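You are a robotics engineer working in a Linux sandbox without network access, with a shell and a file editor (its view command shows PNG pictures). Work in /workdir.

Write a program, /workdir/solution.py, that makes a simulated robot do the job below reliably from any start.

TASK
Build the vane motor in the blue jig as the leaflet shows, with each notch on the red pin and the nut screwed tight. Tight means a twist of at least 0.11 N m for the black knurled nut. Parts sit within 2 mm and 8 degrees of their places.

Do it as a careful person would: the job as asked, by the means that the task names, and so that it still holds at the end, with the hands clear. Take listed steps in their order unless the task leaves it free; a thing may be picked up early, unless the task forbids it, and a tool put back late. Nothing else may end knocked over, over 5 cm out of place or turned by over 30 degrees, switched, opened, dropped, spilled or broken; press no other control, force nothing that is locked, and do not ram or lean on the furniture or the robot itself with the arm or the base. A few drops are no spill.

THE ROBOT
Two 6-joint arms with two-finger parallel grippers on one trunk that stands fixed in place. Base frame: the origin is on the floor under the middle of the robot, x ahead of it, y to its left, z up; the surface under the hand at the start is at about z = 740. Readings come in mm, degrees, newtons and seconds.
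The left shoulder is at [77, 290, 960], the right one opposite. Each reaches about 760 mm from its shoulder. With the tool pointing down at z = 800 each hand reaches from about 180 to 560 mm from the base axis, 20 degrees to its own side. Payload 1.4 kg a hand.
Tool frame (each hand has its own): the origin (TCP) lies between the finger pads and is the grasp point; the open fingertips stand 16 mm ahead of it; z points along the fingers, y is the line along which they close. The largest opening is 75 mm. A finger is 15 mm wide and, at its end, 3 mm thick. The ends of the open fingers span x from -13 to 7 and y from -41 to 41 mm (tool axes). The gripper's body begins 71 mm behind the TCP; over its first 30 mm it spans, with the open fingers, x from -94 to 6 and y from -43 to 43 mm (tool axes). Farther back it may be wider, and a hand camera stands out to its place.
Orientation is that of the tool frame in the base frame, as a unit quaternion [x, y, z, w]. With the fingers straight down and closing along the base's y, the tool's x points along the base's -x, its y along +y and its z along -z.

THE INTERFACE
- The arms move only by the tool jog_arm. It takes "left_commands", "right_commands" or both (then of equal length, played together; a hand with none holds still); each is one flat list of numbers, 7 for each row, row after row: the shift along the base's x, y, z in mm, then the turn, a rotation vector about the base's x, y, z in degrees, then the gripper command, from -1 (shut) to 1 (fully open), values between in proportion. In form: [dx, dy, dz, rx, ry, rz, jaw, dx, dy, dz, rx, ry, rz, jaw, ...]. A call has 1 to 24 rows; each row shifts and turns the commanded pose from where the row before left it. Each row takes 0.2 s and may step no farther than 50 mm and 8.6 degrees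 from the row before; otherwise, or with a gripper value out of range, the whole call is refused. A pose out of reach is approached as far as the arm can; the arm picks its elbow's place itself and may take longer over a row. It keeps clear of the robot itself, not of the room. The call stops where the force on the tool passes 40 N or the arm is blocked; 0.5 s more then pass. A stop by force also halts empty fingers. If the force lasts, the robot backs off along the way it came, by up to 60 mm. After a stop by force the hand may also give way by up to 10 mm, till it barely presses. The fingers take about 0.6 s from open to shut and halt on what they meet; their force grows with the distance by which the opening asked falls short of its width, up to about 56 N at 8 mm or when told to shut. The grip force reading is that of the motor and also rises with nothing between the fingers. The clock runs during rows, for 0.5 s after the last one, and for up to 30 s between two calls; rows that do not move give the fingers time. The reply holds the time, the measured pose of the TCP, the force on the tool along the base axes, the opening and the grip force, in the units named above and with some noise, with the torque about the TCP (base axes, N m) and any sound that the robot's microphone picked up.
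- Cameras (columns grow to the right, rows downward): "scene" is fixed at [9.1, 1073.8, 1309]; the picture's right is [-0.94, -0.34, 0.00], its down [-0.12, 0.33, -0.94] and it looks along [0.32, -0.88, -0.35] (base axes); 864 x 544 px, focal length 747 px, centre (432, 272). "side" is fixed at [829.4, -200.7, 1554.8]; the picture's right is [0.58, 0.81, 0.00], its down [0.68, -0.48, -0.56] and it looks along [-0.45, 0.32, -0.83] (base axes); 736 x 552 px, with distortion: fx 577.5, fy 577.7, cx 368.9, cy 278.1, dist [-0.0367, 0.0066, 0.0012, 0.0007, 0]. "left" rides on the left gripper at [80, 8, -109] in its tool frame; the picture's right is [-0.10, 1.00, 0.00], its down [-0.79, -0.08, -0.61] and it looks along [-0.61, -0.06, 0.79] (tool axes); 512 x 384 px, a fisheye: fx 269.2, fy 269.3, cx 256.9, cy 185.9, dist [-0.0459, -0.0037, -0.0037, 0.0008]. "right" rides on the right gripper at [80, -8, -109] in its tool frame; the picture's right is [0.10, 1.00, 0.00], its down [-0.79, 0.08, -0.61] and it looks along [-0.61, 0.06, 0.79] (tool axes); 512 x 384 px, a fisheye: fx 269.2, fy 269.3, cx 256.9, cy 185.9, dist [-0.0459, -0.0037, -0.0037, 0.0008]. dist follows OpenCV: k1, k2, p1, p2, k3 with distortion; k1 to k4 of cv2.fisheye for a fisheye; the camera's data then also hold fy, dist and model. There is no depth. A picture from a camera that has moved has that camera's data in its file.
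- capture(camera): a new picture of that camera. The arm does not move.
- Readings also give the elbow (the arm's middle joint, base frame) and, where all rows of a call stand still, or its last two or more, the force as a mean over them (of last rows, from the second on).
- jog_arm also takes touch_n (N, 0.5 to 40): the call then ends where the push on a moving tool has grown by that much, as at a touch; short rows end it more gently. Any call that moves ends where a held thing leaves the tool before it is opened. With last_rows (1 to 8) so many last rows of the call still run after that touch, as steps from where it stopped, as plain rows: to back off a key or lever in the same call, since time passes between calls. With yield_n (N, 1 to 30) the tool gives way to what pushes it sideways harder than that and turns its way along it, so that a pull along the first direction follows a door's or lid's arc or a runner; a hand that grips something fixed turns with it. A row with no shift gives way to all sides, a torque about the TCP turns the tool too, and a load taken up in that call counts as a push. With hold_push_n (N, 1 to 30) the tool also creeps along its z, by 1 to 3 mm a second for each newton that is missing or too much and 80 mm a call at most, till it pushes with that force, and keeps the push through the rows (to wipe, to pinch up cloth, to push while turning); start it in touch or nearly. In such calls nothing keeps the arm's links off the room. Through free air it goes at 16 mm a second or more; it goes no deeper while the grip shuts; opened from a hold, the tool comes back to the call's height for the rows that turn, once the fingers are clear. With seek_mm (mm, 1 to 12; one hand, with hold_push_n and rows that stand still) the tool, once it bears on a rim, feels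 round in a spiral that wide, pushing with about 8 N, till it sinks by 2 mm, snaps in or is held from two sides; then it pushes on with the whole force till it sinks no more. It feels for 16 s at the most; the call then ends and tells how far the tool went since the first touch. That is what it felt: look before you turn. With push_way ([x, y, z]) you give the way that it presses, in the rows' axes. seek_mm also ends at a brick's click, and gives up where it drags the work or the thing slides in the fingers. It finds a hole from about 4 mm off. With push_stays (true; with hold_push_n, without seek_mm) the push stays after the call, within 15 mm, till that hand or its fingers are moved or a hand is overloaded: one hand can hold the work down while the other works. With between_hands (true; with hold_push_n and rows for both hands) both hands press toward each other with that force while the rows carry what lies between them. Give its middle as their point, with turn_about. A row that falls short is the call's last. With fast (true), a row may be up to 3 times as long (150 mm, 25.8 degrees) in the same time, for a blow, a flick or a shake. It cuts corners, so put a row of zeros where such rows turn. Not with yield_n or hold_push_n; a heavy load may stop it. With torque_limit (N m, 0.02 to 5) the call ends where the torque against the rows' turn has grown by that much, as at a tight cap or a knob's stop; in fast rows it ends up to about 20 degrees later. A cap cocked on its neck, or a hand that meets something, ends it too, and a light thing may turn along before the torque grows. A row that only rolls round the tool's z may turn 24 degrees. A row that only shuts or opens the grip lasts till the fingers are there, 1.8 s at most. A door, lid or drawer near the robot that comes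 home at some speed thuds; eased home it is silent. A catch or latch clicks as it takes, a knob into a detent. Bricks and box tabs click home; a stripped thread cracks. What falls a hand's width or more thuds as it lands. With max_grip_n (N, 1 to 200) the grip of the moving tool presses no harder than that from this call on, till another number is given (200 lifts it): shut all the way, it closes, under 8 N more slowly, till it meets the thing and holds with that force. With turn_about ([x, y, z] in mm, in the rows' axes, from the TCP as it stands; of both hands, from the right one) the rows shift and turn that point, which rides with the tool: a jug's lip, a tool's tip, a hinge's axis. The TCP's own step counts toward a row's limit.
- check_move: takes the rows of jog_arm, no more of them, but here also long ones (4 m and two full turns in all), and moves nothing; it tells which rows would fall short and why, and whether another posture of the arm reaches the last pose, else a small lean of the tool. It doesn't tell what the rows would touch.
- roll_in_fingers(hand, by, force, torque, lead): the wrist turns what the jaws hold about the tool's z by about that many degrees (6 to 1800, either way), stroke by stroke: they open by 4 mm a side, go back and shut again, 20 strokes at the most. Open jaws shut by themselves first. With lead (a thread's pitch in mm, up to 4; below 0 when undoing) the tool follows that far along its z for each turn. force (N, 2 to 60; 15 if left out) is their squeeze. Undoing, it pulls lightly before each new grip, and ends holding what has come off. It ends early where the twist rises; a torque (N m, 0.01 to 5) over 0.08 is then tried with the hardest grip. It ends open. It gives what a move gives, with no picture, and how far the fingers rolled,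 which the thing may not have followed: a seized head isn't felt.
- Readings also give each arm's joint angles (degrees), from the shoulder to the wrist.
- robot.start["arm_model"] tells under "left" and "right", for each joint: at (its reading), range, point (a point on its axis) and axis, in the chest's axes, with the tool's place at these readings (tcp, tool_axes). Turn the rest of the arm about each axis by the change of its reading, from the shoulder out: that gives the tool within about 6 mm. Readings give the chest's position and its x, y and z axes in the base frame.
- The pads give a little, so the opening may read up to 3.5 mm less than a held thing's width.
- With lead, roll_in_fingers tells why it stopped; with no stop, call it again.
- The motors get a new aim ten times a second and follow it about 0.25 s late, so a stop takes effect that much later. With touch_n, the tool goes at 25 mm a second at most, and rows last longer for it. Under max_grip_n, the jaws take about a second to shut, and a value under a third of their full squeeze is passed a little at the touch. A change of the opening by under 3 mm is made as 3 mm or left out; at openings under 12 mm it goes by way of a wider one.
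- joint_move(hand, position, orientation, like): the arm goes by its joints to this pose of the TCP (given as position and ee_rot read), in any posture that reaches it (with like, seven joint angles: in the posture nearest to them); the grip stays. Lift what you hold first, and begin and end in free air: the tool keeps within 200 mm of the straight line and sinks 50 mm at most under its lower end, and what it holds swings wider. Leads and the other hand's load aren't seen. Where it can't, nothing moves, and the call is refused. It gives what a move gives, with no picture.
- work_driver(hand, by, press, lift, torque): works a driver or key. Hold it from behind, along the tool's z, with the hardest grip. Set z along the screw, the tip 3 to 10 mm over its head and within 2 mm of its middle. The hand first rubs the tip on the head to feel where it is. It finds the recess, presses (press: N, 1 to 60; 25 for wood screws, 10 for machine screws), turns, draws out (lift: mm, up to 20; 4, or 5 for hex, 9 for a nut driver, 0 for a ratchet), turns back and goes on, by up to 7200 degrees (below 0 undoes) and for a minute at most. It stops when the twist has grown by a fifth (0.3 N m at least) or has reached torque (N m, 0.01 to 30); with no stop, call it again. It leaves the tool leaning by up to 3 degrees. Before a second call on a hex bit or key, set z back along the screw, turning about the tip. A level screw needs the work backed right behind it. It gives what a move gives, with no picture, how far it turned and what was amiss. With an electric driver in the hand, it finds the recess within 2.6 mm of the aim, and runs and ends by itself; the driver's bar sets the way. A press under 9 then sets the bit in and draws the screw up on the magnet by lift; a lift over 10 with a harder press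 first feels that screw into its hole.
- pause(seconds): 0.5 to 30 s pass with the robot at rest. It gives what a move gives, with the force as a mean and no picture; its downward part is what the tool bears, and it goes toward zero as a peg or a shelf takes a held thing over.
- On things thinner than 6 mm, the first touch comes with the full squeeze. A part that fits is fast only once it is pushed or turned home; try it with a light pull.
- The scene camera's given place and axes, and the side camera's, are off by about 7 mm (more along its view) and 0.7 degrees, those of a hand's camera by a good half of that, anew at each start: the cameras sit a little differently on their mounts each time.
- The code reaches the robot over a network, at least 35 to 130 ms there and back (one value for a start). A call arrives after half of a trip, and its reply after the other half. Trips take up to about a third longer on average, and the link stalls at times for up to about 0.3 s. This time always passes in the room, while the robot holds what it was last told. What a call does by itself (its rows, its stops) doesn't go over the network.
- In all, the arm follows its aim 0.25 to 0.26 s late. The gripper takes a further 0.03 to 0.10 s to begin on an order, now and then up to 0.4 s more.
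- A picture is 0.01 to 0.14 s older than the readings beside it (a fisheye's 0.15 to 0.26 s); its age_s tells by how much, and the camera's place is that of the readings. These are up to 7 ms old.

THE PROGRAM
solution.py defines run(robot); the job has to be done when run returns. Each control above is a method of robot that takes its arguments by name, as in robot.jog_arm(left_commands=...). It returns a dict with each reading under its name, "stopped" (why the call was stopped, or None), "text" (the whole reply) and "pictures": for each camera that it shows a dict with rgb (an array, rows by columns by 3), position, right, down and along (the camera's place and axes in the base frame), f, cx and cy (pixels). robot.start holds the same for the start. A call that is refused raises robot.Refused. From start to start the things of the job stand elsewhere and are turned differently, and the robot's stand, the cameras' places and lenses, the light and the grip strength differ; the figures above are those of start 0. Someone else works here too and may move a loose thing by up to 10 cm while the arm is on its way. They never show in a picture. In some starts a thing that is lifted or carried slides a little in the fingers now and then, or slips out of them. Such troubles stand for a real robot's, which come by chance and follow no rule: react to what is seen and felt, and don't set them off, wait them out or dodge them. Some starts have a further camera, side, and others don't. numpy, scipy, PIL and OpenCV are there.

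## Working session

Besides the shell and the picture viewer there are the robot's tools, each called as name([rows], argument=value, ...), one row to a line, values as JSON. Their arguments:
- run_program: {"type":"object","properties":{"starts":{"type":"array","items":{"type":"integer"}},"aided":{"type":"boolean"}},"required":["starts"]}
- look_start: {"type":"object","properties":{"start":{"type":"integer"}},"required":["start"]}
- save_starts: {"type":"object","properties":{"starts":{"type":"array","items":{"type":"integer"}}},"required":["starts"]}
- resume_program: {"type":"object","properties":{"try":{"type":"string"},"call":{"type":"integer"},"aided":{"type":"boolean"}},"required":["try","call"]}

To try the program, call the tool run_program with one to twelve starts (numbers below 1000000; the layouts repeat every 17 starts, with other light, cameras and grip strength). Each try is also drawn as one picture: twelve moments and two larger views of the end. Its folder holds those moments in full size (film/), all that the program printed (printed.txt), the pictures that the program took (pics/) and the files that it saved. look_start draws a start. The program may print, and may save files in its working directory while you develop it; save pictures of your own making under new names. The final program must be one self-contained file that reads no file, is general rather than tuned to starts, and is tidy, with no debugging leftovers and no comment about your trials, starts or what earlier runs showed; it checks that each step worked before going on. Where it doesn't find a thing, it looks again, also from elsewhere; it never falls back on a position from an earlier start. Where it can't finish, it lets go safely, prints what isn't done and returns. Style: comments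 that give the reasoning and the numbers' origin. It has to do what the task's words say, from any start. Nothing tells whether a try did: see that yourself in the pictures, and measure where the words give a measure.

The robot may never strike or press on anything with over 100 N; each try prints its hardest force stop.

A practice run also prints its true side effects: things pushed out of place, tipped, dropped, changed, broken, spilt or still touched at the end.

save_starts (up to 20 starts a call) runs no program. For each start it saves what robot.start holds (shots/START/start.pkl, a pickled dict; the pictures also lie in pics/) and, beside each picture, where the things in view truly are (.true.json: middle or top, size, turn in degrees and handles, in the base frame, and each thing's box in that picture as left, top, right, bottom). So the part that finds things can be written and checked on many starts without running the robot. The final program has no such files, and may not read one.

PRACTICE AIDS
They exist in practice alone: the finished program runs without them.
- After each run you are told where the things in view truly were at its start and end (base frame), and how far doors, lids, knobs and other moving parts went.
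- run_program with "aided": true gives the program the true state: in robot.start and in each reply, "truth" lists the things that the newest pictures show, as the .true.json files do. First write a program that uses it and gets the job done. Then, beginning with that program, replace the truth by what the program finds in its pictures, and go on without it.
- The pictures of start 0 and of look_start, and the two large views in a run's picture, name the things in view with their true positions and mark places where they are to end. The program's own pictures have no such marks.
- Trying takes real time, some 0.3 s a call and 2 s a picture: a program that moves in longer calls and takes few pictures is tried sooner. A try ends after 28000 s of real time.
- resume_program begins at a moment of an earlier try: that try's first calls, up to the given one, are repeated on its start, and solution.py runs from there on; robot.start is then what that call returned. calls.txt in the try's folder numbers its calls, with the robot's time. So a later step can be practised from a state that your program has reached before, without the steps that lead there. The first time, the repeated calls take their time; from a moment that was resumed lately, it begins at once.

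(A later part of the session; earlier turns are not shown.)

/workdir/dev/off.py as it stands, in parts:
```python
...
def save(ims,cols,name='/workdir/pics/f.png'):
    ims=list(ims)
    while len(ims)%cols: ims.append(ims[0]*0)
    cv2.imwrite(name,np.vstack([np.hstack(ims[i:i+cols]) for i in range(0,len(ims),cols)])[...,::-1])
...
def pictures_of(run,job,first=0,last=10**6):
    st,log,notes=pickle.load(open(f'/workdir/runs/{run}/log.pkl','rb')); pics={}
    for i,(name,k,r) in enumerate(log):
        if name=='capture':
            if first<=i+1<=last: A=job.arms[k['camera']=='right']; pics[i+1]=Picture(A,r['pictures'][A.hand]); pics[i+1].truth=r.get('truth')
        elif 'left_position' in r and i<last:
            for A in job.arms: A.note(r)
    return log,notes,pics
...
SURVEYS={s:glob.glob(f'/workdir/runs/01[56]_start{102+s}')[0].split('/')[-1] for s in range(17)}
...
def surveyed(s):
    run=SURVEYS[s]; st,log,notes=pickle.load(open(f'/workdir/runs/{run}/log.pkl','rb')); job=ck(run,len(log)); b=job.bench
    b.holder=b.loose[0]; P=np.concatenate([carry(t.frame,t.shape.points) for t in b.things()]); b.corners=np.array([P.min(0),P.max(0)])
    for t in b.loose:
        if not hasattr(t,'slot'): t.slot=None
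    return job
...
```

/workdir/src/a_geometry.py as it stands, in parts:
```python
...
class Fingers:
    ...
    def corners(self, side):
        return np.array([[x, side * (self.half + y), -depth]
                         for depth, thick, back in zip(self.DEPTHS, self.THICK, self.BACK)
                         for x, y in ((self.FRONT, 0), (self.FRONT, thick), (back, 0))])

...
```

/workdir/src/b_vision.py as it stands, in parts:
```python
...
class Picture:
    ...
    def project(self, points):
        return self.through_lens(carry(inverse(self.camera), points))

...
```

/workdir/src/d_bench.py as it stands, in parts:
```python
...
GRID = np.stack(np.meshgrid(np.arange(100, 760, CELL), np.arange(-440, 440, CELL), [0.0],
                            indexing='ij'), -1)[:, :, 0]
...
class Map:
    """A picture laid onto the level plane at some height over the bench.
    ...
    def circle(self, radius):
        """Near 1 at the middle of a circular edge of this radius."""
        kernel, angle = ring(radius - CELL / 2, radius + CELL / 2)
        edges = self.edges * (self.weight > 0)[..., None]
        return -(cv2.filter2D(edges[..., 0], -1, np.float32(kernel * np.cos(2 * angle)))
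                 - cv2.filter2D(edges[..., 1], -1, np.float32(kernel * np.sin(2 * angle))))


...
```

```bash
cd /workdir && cat dev/off.py dev/wrap.py; cat dev/sum.py; cat dev/t30.py dev/t31.py; ls runs/025_start129 | head -20; ls runs/015_start102
```

```text
import pickle,time,sys,glob,re
for f in sorted(glob.glob('/workdir/src/*.py')): exec(compile(open(f).read(),f,'exec'))
np.set_printoptions(precision=2,suppress=True,linewidth=200)
def load(run):
    st,log,notes=pickle.load(open(f'/workdir/runs/{run}/log.pkl','rb'))
    class R: start=st
    arms=[Arm(R,h) for h in('left','right')]; pics=[]
    for i,(name,k,r) in enumerate(log):
        if name=='capture':
            A=arms[k['camera']=='right']; p=Picture(A,r['pictures'][A.hand]); p.call=i+1; pics.append(p)
        elif 'left_position' in r:
            for A in arms: A.note(r)
    return st,log,notes,arms,pics
def draw(p,items,centre=None,half=90,scale=4,gamma=.7):
    if centre is None: x0,y0,x1,y1=0,0,512,280
    else:
        u=p.project(np.array(centre,float)[None])[0]; x0=int(np.clip(u[0]-half,0,512-2*half)); y0=int(np.clip(u[1]-half,0,384-2*half)); x1,y1=x0+2*half,y0+2*half
    im=cv2.resize(((p.rgb[y0:y1,x0:x1]/255)**gamma*255).astype(np.uint8),None,fx=scale,fy=scale,interpolation=cv2.INTER_CUBIC)
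    for k,(sh,fr,*bl) in enumerate(items):
        P=usable_edges(sh,fr,p,bl[0] if bl else ())[0]
        for u in p.project(carry(fr,P))[::2]: cv2.circle(im,tuple(int(v) for v in np.round((u-[x0,y0]+.5)*scale-.5)),1,[(255,0,255),(0,255,0),(255,255,0)][k%3],-1)
    return im
def save(ims,cols,name='/workdir/pics/f.png'):
    ims=list(ims)
    while len(ims)%cols: ims.append(ims[0]*0)
    cv2.imwrite(name,np.vstack([np.hstack(ims[i:i+cols]) for i in range(0,len(ims),cols)])[...,::-1])
import io
def ck(run,n):
    n=max(c for c in (int(re.findall(r'ck_(\d+)',f)[0]) for f in glob.glob(f'/workdir/runs/{run}/ck_*')) if c<=n)
    class U(pickle.Unpickler):
        def persistent_load(s,k): return globals().get(k)
    return U(open(f'/workdir/runs/{run}/ck_{n}.pkl','rb')).load()[0]
def pictures_of(run,job,first=0,last=10**6):
    st,log,notes=pickle.load(open(f'/workdir/runs/{run}/log.pkl','rb')); pics={}
    for i,(name,k,r) in enumerate(log):
        if name=='capture':
            if first<=i+1<=last: A=job.arms[k['camera']=='right']; pics[i+1]=Picture(A,r['pictures'][A.hand]); pics[i+1].truth=r.get('truth')
        elif 'left_position' in r and i<last:
            for A in job.arms: A.note(r)
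    return log,notes,pics
def scatter(x,y,title,xr,yr,c=None,size=(400,330)):
    im=np.full((size[1],size[0],3),255,np.uint8); P=lambda a,b:(int((a-xr[0])/(xr[1]-xr[0])*size[0]),int((yr[1]-b)/(yr[1]-yr[0])*size[1]))
    for v in np.arange(np.ceil(xr[0]),xr[1]): cv2.line(im,P(v,yr[0]),P(v,yr[1]),(220,)*3 if v else (120,)*3)
    for v in np.arange(np.ceil(yr[0]*2)/2,yr[1],.5): cv2.line(im,P(xr[0],v),P(xr[1],v),(220,)*3 if v else (120,)*3)
    for i,(a,b) in enumerate(zip(x,y)):
        t=0.5 if c is None else float(np.clip(c[i],0,1)); cv2.circle(im,P(a,b),2,(int(255*t),int(160*(1-abs(2*t-1))),int(255*(1-t))),-1)
    cv2.putText(im,title,(4,14),0,.5,(0,0,0),1); cv2.rectangle(im,(0,0),(size[0]-1,size[1]-1),(0,0,0)); return im
SURVEYS={s:glob.glob(f'/workdir/runs/01[56]_start{102+s}')[0].split('/')[-1] for s in range(17)}
def things_of(truths):
    T={}
    for tr in truths:
        for t in (tr or []): T[(t['name'],round(t['centre'][0]/6),round(t['centre'][1]/6))]=t
    out=[]
    for (n,*_),t in T.items():
        c=t['centre']
        sh={'ball bearing':BEARING,'black knurled nut':NUT,'bronze end plate':LOWER_PLATE if t.get('tilt',0)>90 else UPPER_PLATE,'dark motor cylinder':CYLINDER,'slotted rotor':ROTOR,'fibre vane':VANE,'nylon parts holder':HOLDER}.get(n)
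        if sh and not any(o.shape is sh and np.hypot(*(o.frame[:2,3]-c[:2]))<5 for o in out): out.append(Thing(sh,upright(c[0],c[1],744 if sh is VANE else 740,t['yaw']+(-90 if sh is HOLDER else 180))))
    return out
def surveyed(s):
    run=SURVEYS[s]; st,log,notes=pickle.load(open(f'/workdir/runs/{run}/log.pkl','rb')); job=ck(run,len(log)); b=job.bench
    b.holder=b.loose[0]; P=np.concatenate([carry(t.frame,t.shape.points) for t in b.things()]); b.corners=np.array([P.min(0),P.max(0)])
    for t in b.loose:
        if not hasattr(t,'slot'): t.slot=None
    return job
def drawfit(p,shape,frame,box=(0,0,512,280),scale=3,blockers=(),gamma=.8):
    x0,y0,x1,y1=box
    im=cv2.resize(((p.rgb[y0:y1,x0:x1]/255)**gamma*255).astype(np.uint8),None,fx=scale,fy=scale,interpolation=cv2.INTER_CUBIC)
    P,T,S=usable_edges(shape,frame,p,blockers); px,n,_=p.across(carry(frame,P),T@frame[:3,:3].T); off,st=p.nearest_edges(px,n,3)
    c=lambda u:tuple(int(v) for v in np.round((u-[x0,y0]+.5)*scale-.5))
    for u,nn,o,s in zip(px,n,off,st):
        if s>0: cv2.line(im,c(u),c(u+nn*o*3),(0,0,255),1)
        cv2.circle(im,c(u),1,(0,200,0) if s>0 and abs(o)<.8 else (255,0,255),-1)
    return im


# ======== practice wrapper ========
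import pickle as _pk, traceback as _tb, time as _time, io as _io
np.set_printoptions(suppress=True,linewidth=200)
class _Log:
    def __init__(s,robot): s.r=robot; s.start=robot.start; s.Refused=robot.Refused; s.log=[]; s.notes=[]; s.base=0; s.start0=robot.start
    def __getattr__(s,name):
        f=getattr(s.r,name)
        def g(**k):
            r=f(**k); s.log.append((name,k,r)); return r
        return g
def _named(): return {k:v for k,v in globals().items() if isinstance(v,Shape) or (isinstance(v,type) and v.__module__==Shape.__module__)}
class _P(_pk.Pickler):
    def persistent_id(s,o):
        if o is LOG: return 'LOG'
        if isinstance(o,(Shape,type)): return next((k for k,v in _named().items() if v is o),None)
    def reducer_override(s,o):
        import copyreg
        if type(o) in _named().values() and not isinstance(o,Shape): return (copyreg._reconstructor,(type(o),object,None),o.__dict__)
        return NotImplemented
class _U(_pk.Unpickler):
    def persistent_load(s,k): return globals()[k]
def checkpoint(job):
    with open('ck_%d.pkl'%(LOG.base+len(LOG.log)),'wb') as f: _P(f).dump((job,LOG.start0))
def resumed(robot):
    import base64,zlib
    job,LOG.start0=_U(_io.BytesIO(zlib.decompress(base64.b64decode(RESUME[1])))).load(); LOG.base=RESUME[0]
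    return job
_run=run
def run(robot):
    global LOG
    LOG=_Log(robot); t=_time.process_time()
    LOG.start0={k:({c:{a:b for a,b in p.items() if a!='rgb'} for c,p in v.items()} if k=='pictures' else v) for k,v in robot.start.items()}
    try: _run(LOG)
    except BaseException: _tb.print_exc()
    print('calls',len(LOG.log),'cpu %.0f'%(_time.process_time()-t))
    _pk.dump((LOG.start0,LOG.log,LOG.notes),open('log.pkl','wb'))
"""sum.py RUN...: one line per move; -s: one line per run"""
import sys,re,glob
short='-s' in sys.argv
for run in [r for a in sys.argv[1:] if a!='-s' for r in sorted(glob.glob('/workdir/runs/'+a+'*'))]:
    T=open(run+'/trace.txt').read(); n=int(run.split('start')[-1]); print('####',run.split('/')[-1],'L',n%17,end=' ' if short else '\n')
    for b in T.split('\n== ')[1:]:
        h=b.split('\n')[0]; m=re.match(r'(.*) call (\d+) (\w)\w+ \((-?\d+), (-?[\d.]{1,3})\d*\) cost (\S+)',h)
        pl=re.findall(r'placed (\d+) (\S+) \[([^\]]*)\]',b); bad=[l[:130] for l in b.split('\n') if l.startswith(('!!','Not done'))]
        if short: print(''.join(w[0] for w in m[1].split())+str(b.count('  peck') or b.count('  stroke'))+'a'*b.count('askew')+'+'*(len(pl)-1),*['\n   @%s %s\n  '%(m[2],x) for x in bad],end=' ')
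        else: print(m[1],m[2],m[3],m[4],m[5],'c',m[6],'at',b.count('   at '),'peck',b.count('  peck'),'ask',b.count('askew'),*(['pl',len(pl),pl[-1][1],re.sub(' +',' ',pl[-1][2])] if pl else []),*bad)
    print()
exec(open('/workdir/dev/off.py').read())
run='025_start119'; job=ck(run,218); log,notes,pics=pictures_of(run,job,216,256); b=job.bench; ims=[]
t=[t for t in b.loose if t.shape is UPPER_PLATE][0]; print(t.frame[:3,3])
for c,p in pics.items():
    if np.linalg.norm(p.tool[:2,3]-t.frame[:2,3])>25: continue
    g=search(UPPER_PLATE,upright(548,177,740,yaw_of(t.frame)),[p],14,1.2)[0]
    F=[Fit(UPPER_PLATE,pose(d*(g[:3,3]-p.camera[:3,3])/np.linalg.norm(g[:3,3]-p.camera[:3,3]))@g,[p],ON_BENCH) for d in(-10,-5,0,5,10)]
    print(c,p.tool[:3,3],[(round(f.support,2),*f.frame[:3,3].round(1).tolist()) for f in F][::2],[x['centre'] for x in p.truth if 'plate' in x['name'] and x['centre'][2]<760])
    f=max(F,key=lambda f:f.support); u=p.project(f.frame[:3,3][None])[0].astype(int); x0=int(np.clip(u[0]-70,0,372)); y0=int(np.clip(u[1]-65,0,250))
    ims.append(drawfit(p,UPPER_PLATE,f.frame,(x0,y0,x0+140,y0+120),3))
save(ims[:8],4)
exec(open('/workdir/dev/off.py').read())
run=sys.argv[1]; job=ck(run,218); log,notes,pics=pictures_of(run,job,1,1000); D=[]
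for c,p in pics.items():
    a=p.arm; l=p.lens; given=pose(l['position'],squared([l['right'],l['down'],l['along']])); mine=a.chain(p.joints)[0]@a.mount
    d=report(gap(mine,given)); D.append(d)
    if len(sys.argv)>2 and int(sys.argv[2])<=c<=int(sys.argv[3]): print(c,a.hand,d,np.degrees(p.joints).round(1),l['age_s'],a.levers(p.joints).round())
D=np.array(D); print(np.percentile(np.abs(D),[50,90,100],axis=0))
for a in job.arms: print(np.degrees(a.errors[:6]),np.degrees(a.errors[6:12])*100,a.errors[12:18])
calls.txt
ck_103.pkl
ck_111.pkl
ck_123.pkl
ck_131.pkl
ck_146.pkl
ck_153.pkl
ck_162.pkl
ck_170.pkl
ck_182.pkl
ck_190.pkl
ck_204.pkl
ck_226.pkl
ck_246.pkl
ck_266.pkl
ck_286.pkl
ck_298.pkl
ck_310.pkl
ck_323.pkl
ck_333.pkl
calls.txt
ck_34.pkl
film
film.png
log.pkl
pics
printed.txt
solution.py
trace.txt
```

```bash
cd /workdir && cat dev/mock.py
```

```text
"""python3 dev/mock.py LAYOUT [key=value...]: flow test on a rough stand-in. slip=shape:when  move=shape  from=file.pkl"""
exec(open('/workdir/dev/off.py').read())
import traceback,copy,os
opt=dict(a.split('=') for a in sys.argv[2:]); L=int(sys.argv[1]); rng=np.random.default_rng(int(opt.get('seed',0)))
COL={JIG:(40,90,200),BEARING:(200,200,200),LOWER_PLATE:(200,160,70),UPPER_PLATE:(200,160,70),CYLINDER:(50,50,55),ROTOR:(170,170,175),VANE:(90,30,20),NUT:(25,25,28),HOLDER:(235,235,230)}
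def spans(p,o,d):
    with np.errstate(all='ignore'):
        a,b=(p.foot-o[2])/d[:,2],(p.top-o[2])/d[:,2]; T=[a,b]; q=o[:2]-p.at
        if p.round:
            A=(d[:,:2]**2).sum(1);B=d[:,:2]@q;D=np.sqrt(B*B-A*(q@q-p.half**2)); lo,hi=[(-B-D)/A],[(-B+D)/A]
        else:
            u,v=(-p.half-q)/d[:,:2],(p.half-q)/d[:,:2]; lo,hi=list(np.minimum(u,v).T),list(np.maximum(u,v).T)
        t0=np.max([np.minimum(a,b)]+lo,0);t1=np.min([np.maximum(a,b)]+hi,0)
        return np.where(t0<t1,t0 if p.mode=='add' else t1,np.inf)
class Mock:
    class Refused(Exception): pass
    def __init__(s):
        st,log,_=pickle.load(open(f'/workdir/runs/{SURVEYS[L]}/log.pkl','rb')); s.start=dict(st); s.clock=0
        s.things=things_of([r.get('truth') for _,_,r in log]); j=ck(SURVEYS[L],len(log)).bench.calibration.jig
        H=[t for t in s.things if t.shape is HOLDER][0]; s.things=[t for t in s.things if t.shape is not VANE]+[Thing(VANE,H.frame@upright(x,0,4,90)) for x in VANE_SLOTS]
        s.jig=upright(round(j[0,3]+6,-1),round(j[1,3],-1),740,90); s.things.append(Thing(JIG,s.jig)); s.H=H; s.A={}; s.fired=set(); s.screw=0
        for h in('left','right'):
            a=s.A[h]=Kinematics(st,h); a.errors=ERROR_SIZES*rng.normal(size=21)*.4; a.q=a.zero.copy(); a.aimq=a.q.copy(); a.cmd=a.chain(a.q)[0]; a.open=75; a.held=None; a.grip=56
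            l=st['pictures'][h]; v,u=np.indices((300,512))+.0; x,y=(u-l['cx'])/l['f'],(v-l['cy'])/l['fy']; r=np.hypot(x,y)+1e-9; th=np.linspace(0,1.4,500)
            th=np.interp(r,th*np.polyval([*l['dist'][::-1],1],th*th),th); a.rays=np.dstack([np.sin(th)*x/r,np.sin(th)*y/r,np.cos(th)])
    def reply(s,**k):
        r=dict(stopped=None,text='',clock=s.clock,**k)
        for h,a in s.A.items():
            T=a.chain(a.q)[0]; r.update({h+'_position':list(T[:3,3].round(1)),h+'_ee_rot':list(Rotation.from_matrix(T[:3,:3]).as_quat()),h+'_joint angles':list(np.insert(np.degrees(a.q),2,0).round(1)),h+'_grip_width':a.open,h+'_finger_force':a.grip,h+'_ft_force':[0,0,0],h+'_mean force':[0,0,0],h+'_ft_torque':[0,0,0]})
        return r
    def floor(s,t,f):
        l=inverse(s.jig)@f; inj=[o for o in s.things if o is not t and o.shape is not JIG and apart(o.frame,s.jig)<25]; n=len(inj)
        if apart(f,s.jig)>45:
            h=inverse(s.H.frame)@f
            if HOLDER.covers(h[:3,3]): return (744 if t.shape is VANE and min(abs(h[0,3]-np.array(VANE_SLOTS)))<2 else 750.7),None
            return 740,None
        if t.shape is VANE:
            R=[o for o in inj if o.shape is ROTOR][0]; sl=min((R.frame@upright(0,0,26.2,y)@pose((14.7,0,0)) for y in range(0,360,90)),key=lambda x:apart(x,f))
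            return (774.2,sl) if apart(sl,f)<4 and abs(wrapped(yaw_of(sl)-yaw_of(f),180))<8 and (s.luck or t.frame[2,3]<797) else (797.5,None)
        seat=STEPS[n][1]; z=740+seat.frame[2,3]; per=PARTS[t.shape].period
        ok=np.hypot(*l[:2,3])<4.5 and (not per or abs(wrapped(yaw_of(l),per))<5) and (s.luck or t.frame[2,3]<z+seat.gate-.5)
        if t.shape is NUT: z=z-min(8,s.screw/360*1.25)
        return (z,s.jig) if ok else (740+seat.frame[2,3]+seat.gate,None)
    def drop(s,a,away=0):
        t=a.held[0]; a.held=None
        if away: t.frame=pose((*rng.normal(size=2)*away,0))@t.frame
        z,c=s.floor(t,t.frame); t.frame=upright(*(t.frame if c is None else c)[:2,3],z,yaw_of(t.frame)); t.c=c
    def row(s,a,row):
        if np.linalg.norm(row[:3])>50 or np.linalg.norm(row[3:6])>8.6 or abs(row[6])>1: raise s.Refused('row %s'%row)
        a.cmd=moved(a.cmd,np.r_[row[:3],np.radians(row[3:6])]); a.aimq,ok=a.solve(a.cmd,a.aimq); assert ok,'unreachable'
        q0=a.q; a.f=getattr(a,'f',a.q); aim=a.aimq-(PARTS[a.held[0].shape].weight if a.held else 0)*a.chain(a.q)[1][2]/STIFFNESS; want=np.clip(a.f,aim-TRAIL*.9,aim+TRAIL*.9); a.f=a.f+(want-a.f)*[1,1,1,.55,.55,.55]; a.q=a.f.copy()
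        w=(row[6]+1)*37.5; T=a.truly(a.q)
        if a.held and w>a.open: s.drop(a)
        if a.held:
            t,G=a.held; f=T@G; z,c=s.floor(t,f)
            if t.shape is NUT and c is not None and t.frame[2,3]<z+.5:
                d=-wrapped(yaw_of(f)-yaw_of(t.frame))
                if s.screw+d>2304 and d>0: a.q[5]=q0[5]; s.tight=True
                else: s.screw=max(0,s.screw+d)
            if getattr(t,'c',None) is not None and t.frame[2,3]<s.floor(t,pose((6,6,0))@t.c)[0]-.5:
                a.q=a.joints_for(pose((*(t.c[:2,3]-f[:2,3]),0))@T)[0]; T=a.truly(a.q); f=T@G; z,c=s.floor(t,f)
            if f[2,3]<z<t.frame[2,3]+8:
                a.q[1]+=(z-f[2,3])/a.chain(a.q)[1][2,1]
                if c is None: a.f=a.q.copy()
                else: T=a.truly(a.q); a.q=a.joints_for(pose((*(c[:2,3]-(T@G)[:2,3]),0))@T)[0]
            t.frame=a.truly(a.q)@G; t.c=c
            key=t.shape.name.split()[-1]
            if opt.get('slip')==key and key not in s.fired and t.frame[2,3]>790: s.fired.add(key); s.drop(a,15); print('MOCK slipped',t.frame[:3,3]); a.open=0
        elif w<a.open:
            for t in s.things:
                G=inverse(T)@t.frame
                if t.shape in PARTS:
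                    p=PARTS[t.shape]; m=carry(G,[0,0,min(p.top,p.tips+2)])
                    if abs(m[0])<10 and abs(m[1])<a.open/2-p.width/2+2 and 0<m[2]<18.5 and w<p.width<a.open+2:
                        G[1,3]=0; a.held=t,G; w=p.width-1.3; t.c=None; break
            a.open=w
        else: a.open=w
        if not a.held and a.open<75:
            for t in s.things:
                if t.shape is not VANE and Fingers(a.open).clearance(carry(inverse(T)@t.frame,t.shape.points))<-2.5 and ('hit',id(t)) not in s.fired: s.fired.add(('hit',id(t))); print('MOCK hit',t.shape.name)
        if 'move' in opt and 'move' not in s.fired and s.calls>=35:
            t=[t for t in s.things if t.shape.name.split()[-1]==opt['move']][0]; s.fired.add('move')
            while True:
                f=pose((*rng.uniform(-70,70,2),0))@t.frame
                if not any(o.shape.covers(carry(inverse(o.frame)@f,t.shape.points),5).any() for o in s.things if o is not t): break
            t.frame=f@upright(0,0,0,40); print('MOCK moved',f[:3,3])
    calls=0
    def jog_arm(s,left_commands=None,right_commands=None,**k):
        s.calls+=1; s.luck=rng.random()<.6
        for h,c in(('left',left_commands),('right',right_commands)):
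            if c is not None:
                rows=np.reshape(c,(-1,7)); assert 1<=len(rows)<=24 and np.isfinite(rows).all(); s.A[h].grip=min(56,k.get('max_grip_n',s.A[h].grip))
                for r in [*rows]+[np.r_[np.zeros(6),rows[-1,6]]]*3: 
                    s.tight=False; s.row(s.A[h],r); s.clock+=.2
                    if s.tight and 'torque_limit' in k:
                        a=s.A[h]; a.f=a.q.copy(); a.cmd=a.chain(a.q)[0]; r=s.reply(); r['stopped']='the torque grew'; return r
        return s.reply()
    def joint_move(s,hand,position,orientation,like=None):
        s.calls+=1; a=s.A[hand]; a.cmd=pose(position,Rotation.from_quat(orientation).as_matrix()); return s.reply()
    def capture(s,camera):
        s.calls+=1; a=s.A[camera]; T=a.truly(a.q); C=T@a.eye(); D=a.rays@C[:3,:3].T; im=np.zeros((384,512,3),np.float32); im[:]=(95,125,105); Z=np.full((300,512),np.inf)
        for t in s.things:
            I=inverse(t.frame); o=carry(I,C[:3,3]); mid=carry(t.frame,(t.shape.low+t.shape.high)/2)-C[:3,3]; R=np.linalg.norm(t.shape.high-t.shape.low)/2
            sel=np.nonzero(D@mid>np.sqrt(max(0,mid@mid-R*R))); d=D[sel]@I[:3,:3].T
            if not len(d): continue
            best=np.full(len(d),np.inf)
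            for p in t.shape.prisms:
                if p.mode=='paint': continue
                tt=spans(p,o,d); k=np.flatnonzero((tt<best)&(tt>0)); k=k[t.shape.holds(o+d[k]*(tt[k,None]+.01))]; best[k]=tt[k]
            k=best<Z[sel]; P=o+d[k]*(best[k,None]+.01); c=np.tile(np.float32(COL[t.shape]),(len(P),1)); r=np.hypot(P[:,0],P[:,1])
            top=~t.shape.holds(P+[0,0,.03]); side=~t.shape.holds(P+[.03,0,0])|~t.shape.holds(P-[.03,0,0])
            if t.shape is BEARING: c[top&(r>8.4)&(r<11.8)]=(230,120,70)
            if t.shape is JIG: c[P[:,2]>23.9]=(190,190,190); c[(P[:,2]>23.9)&(P[:,0]>0)]=(210,30,30)
            c*=np.where(top,.78+.22*np.cos(P[:,2]*.9)**2,np.where(side,.5,.62))[:,None]; ix=sel[0][k],sel[1][k]; im[ix]=c; Z[ix]=best[k]
        P=Picture.__new__(Picture); P.lens=s.start['pictures'][camera]; im=im.astype(np.uint8)
        for side in(1,-1):
            co=P.through_lens(carry(inverse(a.eye()),Fingers(a.open).corners(side)))
            for k in range(0,len(co)-3,3): cv2.fillConvexPoly(im,cv2.convexHull(np.int32(co[k:k+6]*16)),(30,30,32),8,4)
        im=np.clip(cv2.GaussianBlur(im.astype(np.float32),(0,0),.7)+rng.normal(size=im.shape)*1.2,0,255).astype(np.uint8); s.last=im
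        return {'pictures':{camera:dict(P.lens,rgb=im)}}
class LOG: notes=[];log=[(0,0,{})];base=0
RESUME=None
def checkpoint(job): pass
def _sf(self,p):
    p.locate(); a=M.A[p.arm.hand]
    class F: frame=p.camera@inverse(a.eye()); information=np.diag(1/spread(.1,.1)**2)
    self.add(p,F,False)
Calibration.see_fingers=_sf
M=Mock(); M.log=LOG.log; t0=time.time()
try: run(M)
except BaseException: traceback.print_exc()
print('MOCK calls',M.calls,'clock',round(M.clock),'cpu',round(time.time()-t0),'screw',round(M.screw),[(t.shape.name,(inverse(M.jig)@t.frame)[:3,3].round().tolist()) for t in M.things if apart(t.frame,M.jig)<30])
cv2.imwrite('/workdir/pics/mock.png',M.last[...,::-1])
```

```bash
cd /workdir && cat > dev/t32.py <<'E'
exec(open('/workdir/dev/off.py').read())
ims=[]
for s in [int(a) for a in sys.argv[1:]]:
    job=surveyed(s); log,notes,pics=pictures_of(SURVEYS[s],job); P=list(pics.values())
    for h in (20,):
        acc=0;w=0
        for p in P:
            m=Map(p,h); acc=acc+m.rgb*m.weight[...,None]; w=w+m.weight
        im=(acc/(w[...,None]+1e-3)); im=((im/255)**.7*255).astype(np.uint8)[::-1,::-1]
        ims.append(np.ascontiguousarray(im))
save(ims,2)
E
python3 dev/t32.py 10 0 2 5
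```

```text
(no output)
```

View /workdir/pics/f.png

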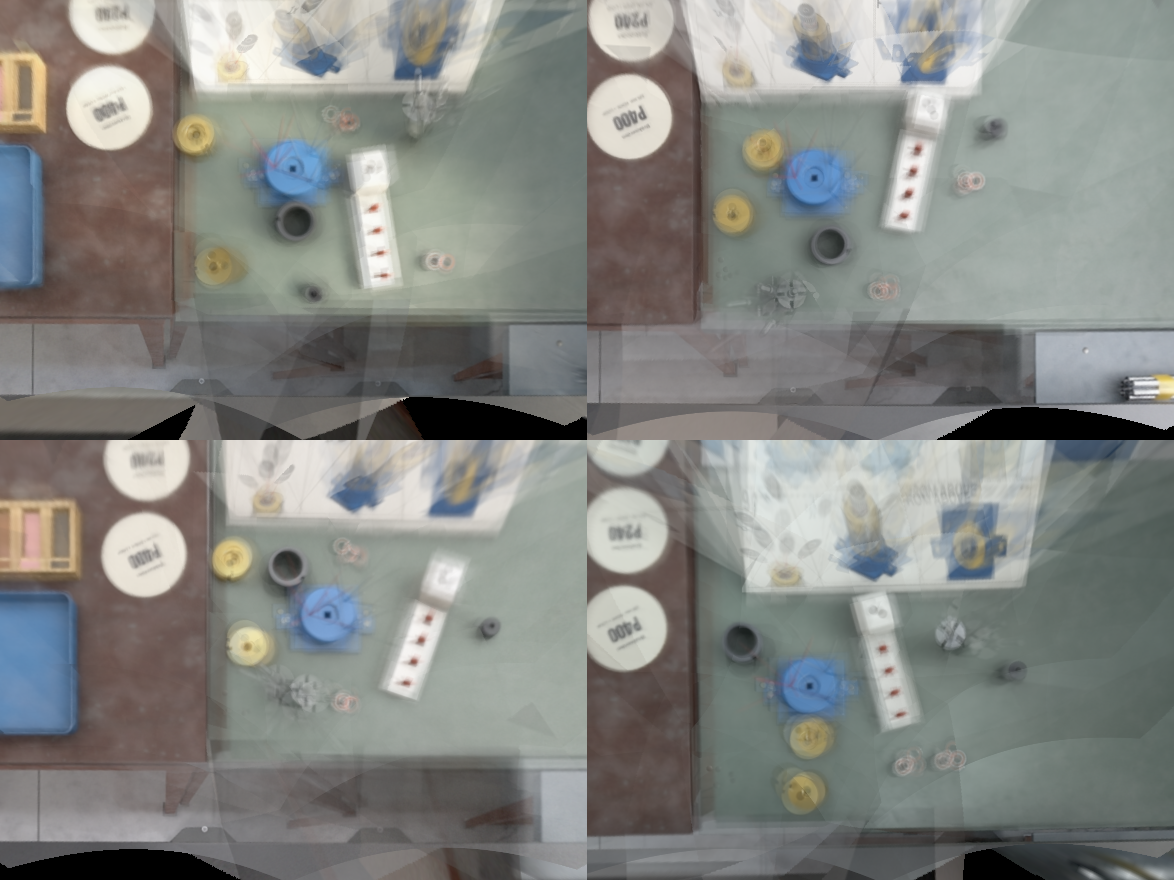

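```bash
cd /workdir && cat > dev/t33.py <<'E'
exec(open('/workdir/dev/off.py').read())
for s in range(17):
    job=surveyed(s); log,notes,pics=pictures_of(SURVEYS[s],job); P=list(pics.values()); b=job.bench
    rows=(GRID[:,0,0]>b.corners[0,0])&(GRID[:,0,0]<b.corners[1,0])
    V=[Map(p,20) for p in P]
    share=sum(((v.warm>0.2)*v.weight)[rows].sum(0) for v in V)/(sum(v.weight[rows].sum(0) for v in V)+1e-3)
    y=GRID[0,:,1]; j=b.calibration.jig[1,3]
    ok=y>b.corners[1,1]-10
    out=[round(float(y[ok][np.argmax(share[ok]>t)]-j)) for t in (.3,.5,.7,.8)]
    print(s,'jig',round(j),'rim',round(b.corners[1,1]-j),out,'max',share[ok].max().round(2),'right',share[y<b.corners[0,1]].max().round(2))
E
python3 dev/t33.py
```

```text
0 jig 99 rim 157 [153, 160, 171, 172] max 0.96 right 0.0
1 jig 108 rim 153 [150, 157, 171, 172] max 1.0 right 0.01
2 jig -51 rim 172 [162, 162, 183, 184] max 0.97 right 0.0
3 jig 3 rim 159 [149, 169, 178, 182] max 0.95 right 0.0
4 jig 108 rim 155 [154, 169, 172, 174] max 0.95 right 0.0
5 jig 106 rim 128 [145, 166, 171, 172] max 0.99 right 0.0
6 jig 61 rim 142 [153, 167, 174, 179] max 0.96 right 0.0
7 jig 100 rim 136 [150, 168, 171, 173] max 0.98 right 0.0
8 jig 111 rim 167 [159, 165, 169, 171] max 0.99 right 0.0
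9 jig 106 rim 144 [155, 167, 173, 173] max 0.98 right 0.0
10 jig 1 rim 176 [166, 166, 177, 178] max 0.93 right 0.0
11 jig -9 rim 165 [155, 167, 176, 182] max 0.98 right 0.0
12 jig 164 rim 148 [143, 160, 164, 166] max 1.0 right 0.0
13 jig 151 rim 156 [159, 166, 168, 169] max 0.96 right 0.01
14 jig 147 rim 154 [144, 156, 166, 169] max 0.98 right 0.0
15 jig 112 rim 152 [144, 166, 171, 172] max 0.97 right 0.0
16 jig 161 rim 174 [165, 165, 165, 167] max 1.0 right 0.0
```

```bash
cd /workdir && cat > dev/t34.py <<'E'
exec(open('/workdir/dev/off.py').read())
ims=[]
for s in (16,2,10):
    job=surveyed(s); log,notes,pics=pictures_of(SURVEYS[s],job); P=list(pics.values()); b=job.bench; j=b.calibration.jig
    for p in (P[1],P[3]):
        im=cv2.resize(((p.rgb[:280,:300]/255)**.7*255).astype(np.uint8),None,fx=2,fy=2,interpolation=cv2.INTER_CUBIC)
        for (y,z,c) in ((186,760,(255,0,255)),(186,740,(0,255,255)),(166,740,(255,255,0))):
            for u in p.project(np.array([[x,j[1,3]+y,z] for x in range(250,650,25)])): cv2.circle(im,tuple(int(v) for v in u*2+.5),2,c,-1)
        ims.append(im)
save([ims[i] for i in (0,2,4,1,3,5)],3)
E
python3 dev/t34.py
```

```text
(no output)
```

View /workdir/pics/f.png

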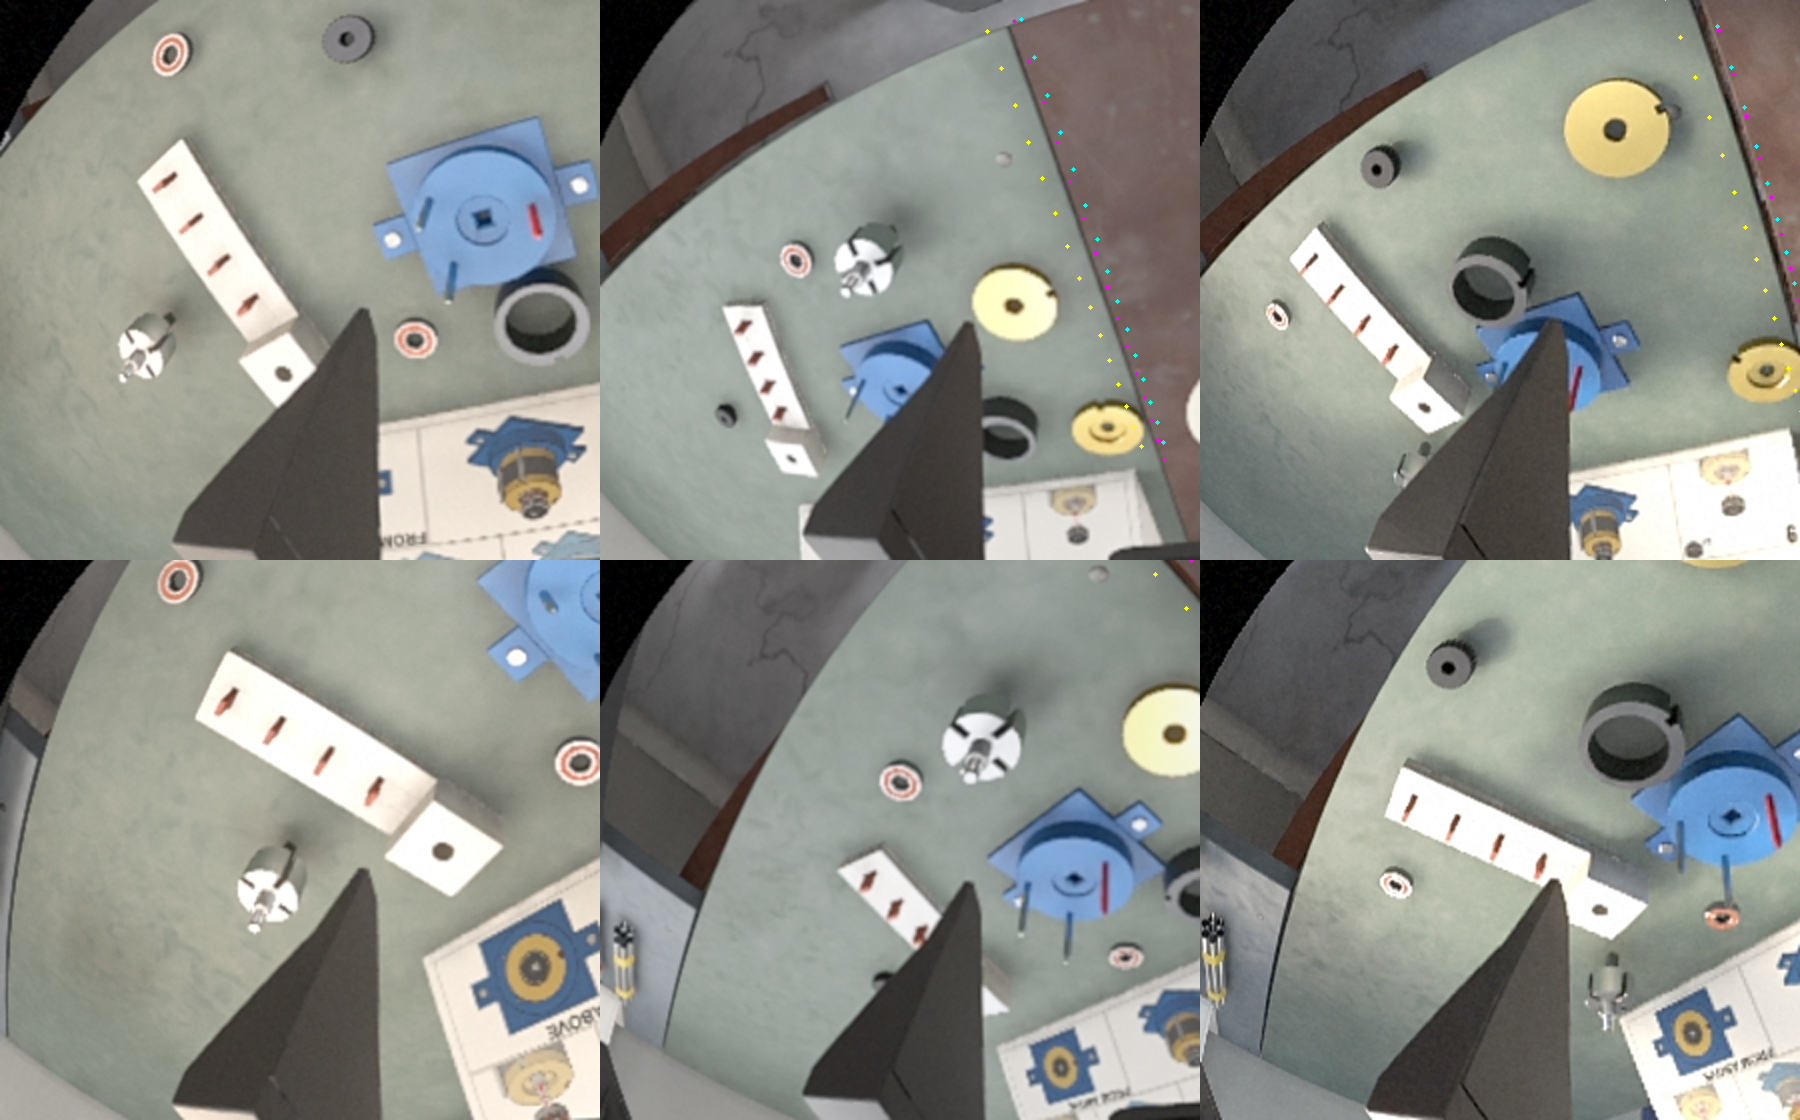

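```bash
cd /workdir && sed -i 's/Map(p,20)/Map(p,0)/; s/-10$/-20/' dev/t33.py && python3 dev/t33.py
```

```text
0 jig 99 rim 157 [177, 177, 178, 178] max 1.0 right 0.0
1 jig 108 rim 153 [175, 177, 178, 178] max 1.0 right 0.03
2 jig -51 rim 172 [175, 177, 180, 180] max 0.93 right 0.0
3 jig 3 rim 159 [139, 176, 179, 182] max 0.93 right 0.03
4 jig 108 rim 155 [136, 178, 180, 181] max 1.0 right 0.0
5 jig 106 rim 128 [175, 177, 178, 180] max 1.0 right 0.0
6 jig 61 rim 142 [174, 176, 179, 182] max 0.99 right 0.0
7 jig 100 rim 136 [177, 177, 180, 180] max 0.99 right 0.0
8 jig 111 rim 167 [148, 177, 178, 180] max 1.0 right 0.03
9 jig 106 rim 144 [176, 176, 179, 180] max 0.99 right 0.0
10 jig 1 rim 176 [174, 175, 178, 181] max 0.97 right 0.02
11 jig -9 rim 165 [176, 178, 179, 182] max 1.0 right 0.06
12 jig 164 rim 148 [175, 175, 176, 178] max 1.0 right 0.0
13 jig 151 rim 156 [177, 178, 180, 186] max 0.96 right 0.01
14 jig 147 rim 154 [135, 178, 180, 180] max 0.99 right 0.0
15 jig 112 rim 152 [175, 177, 178, 180] max 0.98 right 0.01
16 jig 161 rim 174 [171, 176, 177, 179] max 1.0 right 0.0
```

```bash
cd /workdir && python3 dev/sum.py -s 025; awk '/^== bearing/{n++} n==2' runs/025_start124/trace.txt | awk '/^== nut/{exit} {print}' | grep -v '   jig' | cut -c1-150 | head -70
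```

```text
#### 025_start119 L 0 b1aa lp1a r1 c1 v12a+ v3a v1 v1a up0 up0 
   @218 !! the upper plate is not where it was
   up0 up0 
   @232 !! STOP call 240 ['clock: 441.1', "left joints allow a turn about the tool's z of: [20.0, -60.0]", 'stopped in row 6 (left hand): 
   
   @232 !! the left arm fell short: stopped in row 6 (left hand): the held thing left the tool; the commanded pose is now the measured one
   up1 b10aa n5a s13 
#### 025_start122 L 3 b1 lp4a r1 c1 v2aa+ v1+ v1a v1a up1 b0 b0 
   @212 !! STOP call 223 ['clock: 409.0', "left joints allow a turn about the tool's z of: [130.0, -110.0]", 'stopped in row 7 (left hand)
   
   @212 !! the left arm fell short: stopped in row 7 (left hand): the held thing left the tool; the commanded pose is now the measured one
   b1 n1aaa s17 
#### 025_start124 L 5 b1 lp1 r2a c1 v1a+ v2 v2 v1 up0 up1 b0aaaaa n1 s22 
#### 025_start129 L 10 b1 lp1 r1a c0 c1 v3+ v1a v1++ v2a+ up0 
   @204 !! the fingers shut without the upper plate
   up0 
   @226 !! the fingers shut without the upper plate
   up0 
   @246 !! the fingers shut without the upper plate
   up0 
   @266 !! the fingers shut without the upper plate
   up1 b1 n1+ s17 
== bearing call 217 left (0, 1.0) cost 0.1 at [ 280. -116.] to [389. 105. 803.] yaws [-168, -77]
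   check bearing 222 0.85 [ 0.5  0.7 -0.8 -0.  -0.  -0. ] z 738.7
   check bearing 190 0.62 [-1.5  0.7  0.9 -0.1  0.1  0. ] z 739.6
   felt 199 0.63 [ 2.3 -0.1  4.2 -0.  -0.  -0. ] level 743.8 [-0.1, -1.4, 8.2]
   at [ 0.3 -1.7 -2.1] [ 0.2 -0.1 -0.1]
   at [ 0.9 -3.  -1.2] [ 0.5  0.1 -0.1]
   at [ 0.6 -0.7 -0.1] [ 0.1 -0.1 -0.1]
   gripped 26.6 50.8
   held 160 0.69 [-0.1 -0.1 -0.  -0.1 -0.6  0.1] total [ 1.  -0.1  0.4 -0.2 -0.7 -0.1] anew
   held 158 0.89 [-0.3 -0.2 -0.1 -0.1  0.2  0. ] total [ 0.8 -0.2  0.3 -0.3 -0.5 -0. ] 
   held 161 0.91 [-0.3 -0.1 -0.2 -0.1 -0.5  0. ] total [ 0.7 -0.2  0.2 -0.3 -1.2 -0. ] 
  over 7.5 [ 1.2  3.9 21.1  0.7 -0.3 -0.6] [0. 0.] askew
   held 161 0.89 [-0.3 -0.1 -0.2 -0.1 -0.5  0. ] total [ 0.7 -0.2  0.2 -0.3 -1.2 -0. ] 
  over 7.5 [ 1.7  3.5 21.1  0.3 -0.3  0. ] [0. 0.] askew
   held 161 0.89 [-0.3 -0.1 -0.2  0.  -0.6 -0. ] total [ 0.7 -0.2  0.2 -0.2 -1.3 -0.1] 
  over 7.5 [ 1.6  3.7 21.2  0.3 -0.3 -0. ] [0. 0.] askew
   held 162 0.89 [-0.3 -0.1 -0.2 -0.1 -0.8  0. ] total [ 0.7 -0.2  0.2 -0.3 -1.5 -0. ] 
  over 7.5 [ 1.7  3.6 21.4  0.1 -0.2 -0.1] [0. 0.] askew
   held 162 0.89 [-0.3 -0.1 -0.2 -0.1 -1.   0.1] total [ 0.7 -0.2  0.2 -0.3 -1.7 -0. ] 
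  over 7.5 [ 1.7  3.4 21.3  0.2 -0.1 -0. ] [0. 0.] askew
   held 162 0.78 [-0.4 -0.2 -0.3 -0.  -1.6  0. ] total [ 0.6 -0.2  0.1 -0.2 -2.3 -0.1] 
  placed 150 0.79 [ 0.6 -0.1  0.2 -0.6  0.2 -0. ] [([400.0, 100.0, 807.0], 78.0, 0), ([400.0, 100.0, 765.0], 129.0, 0)]
```

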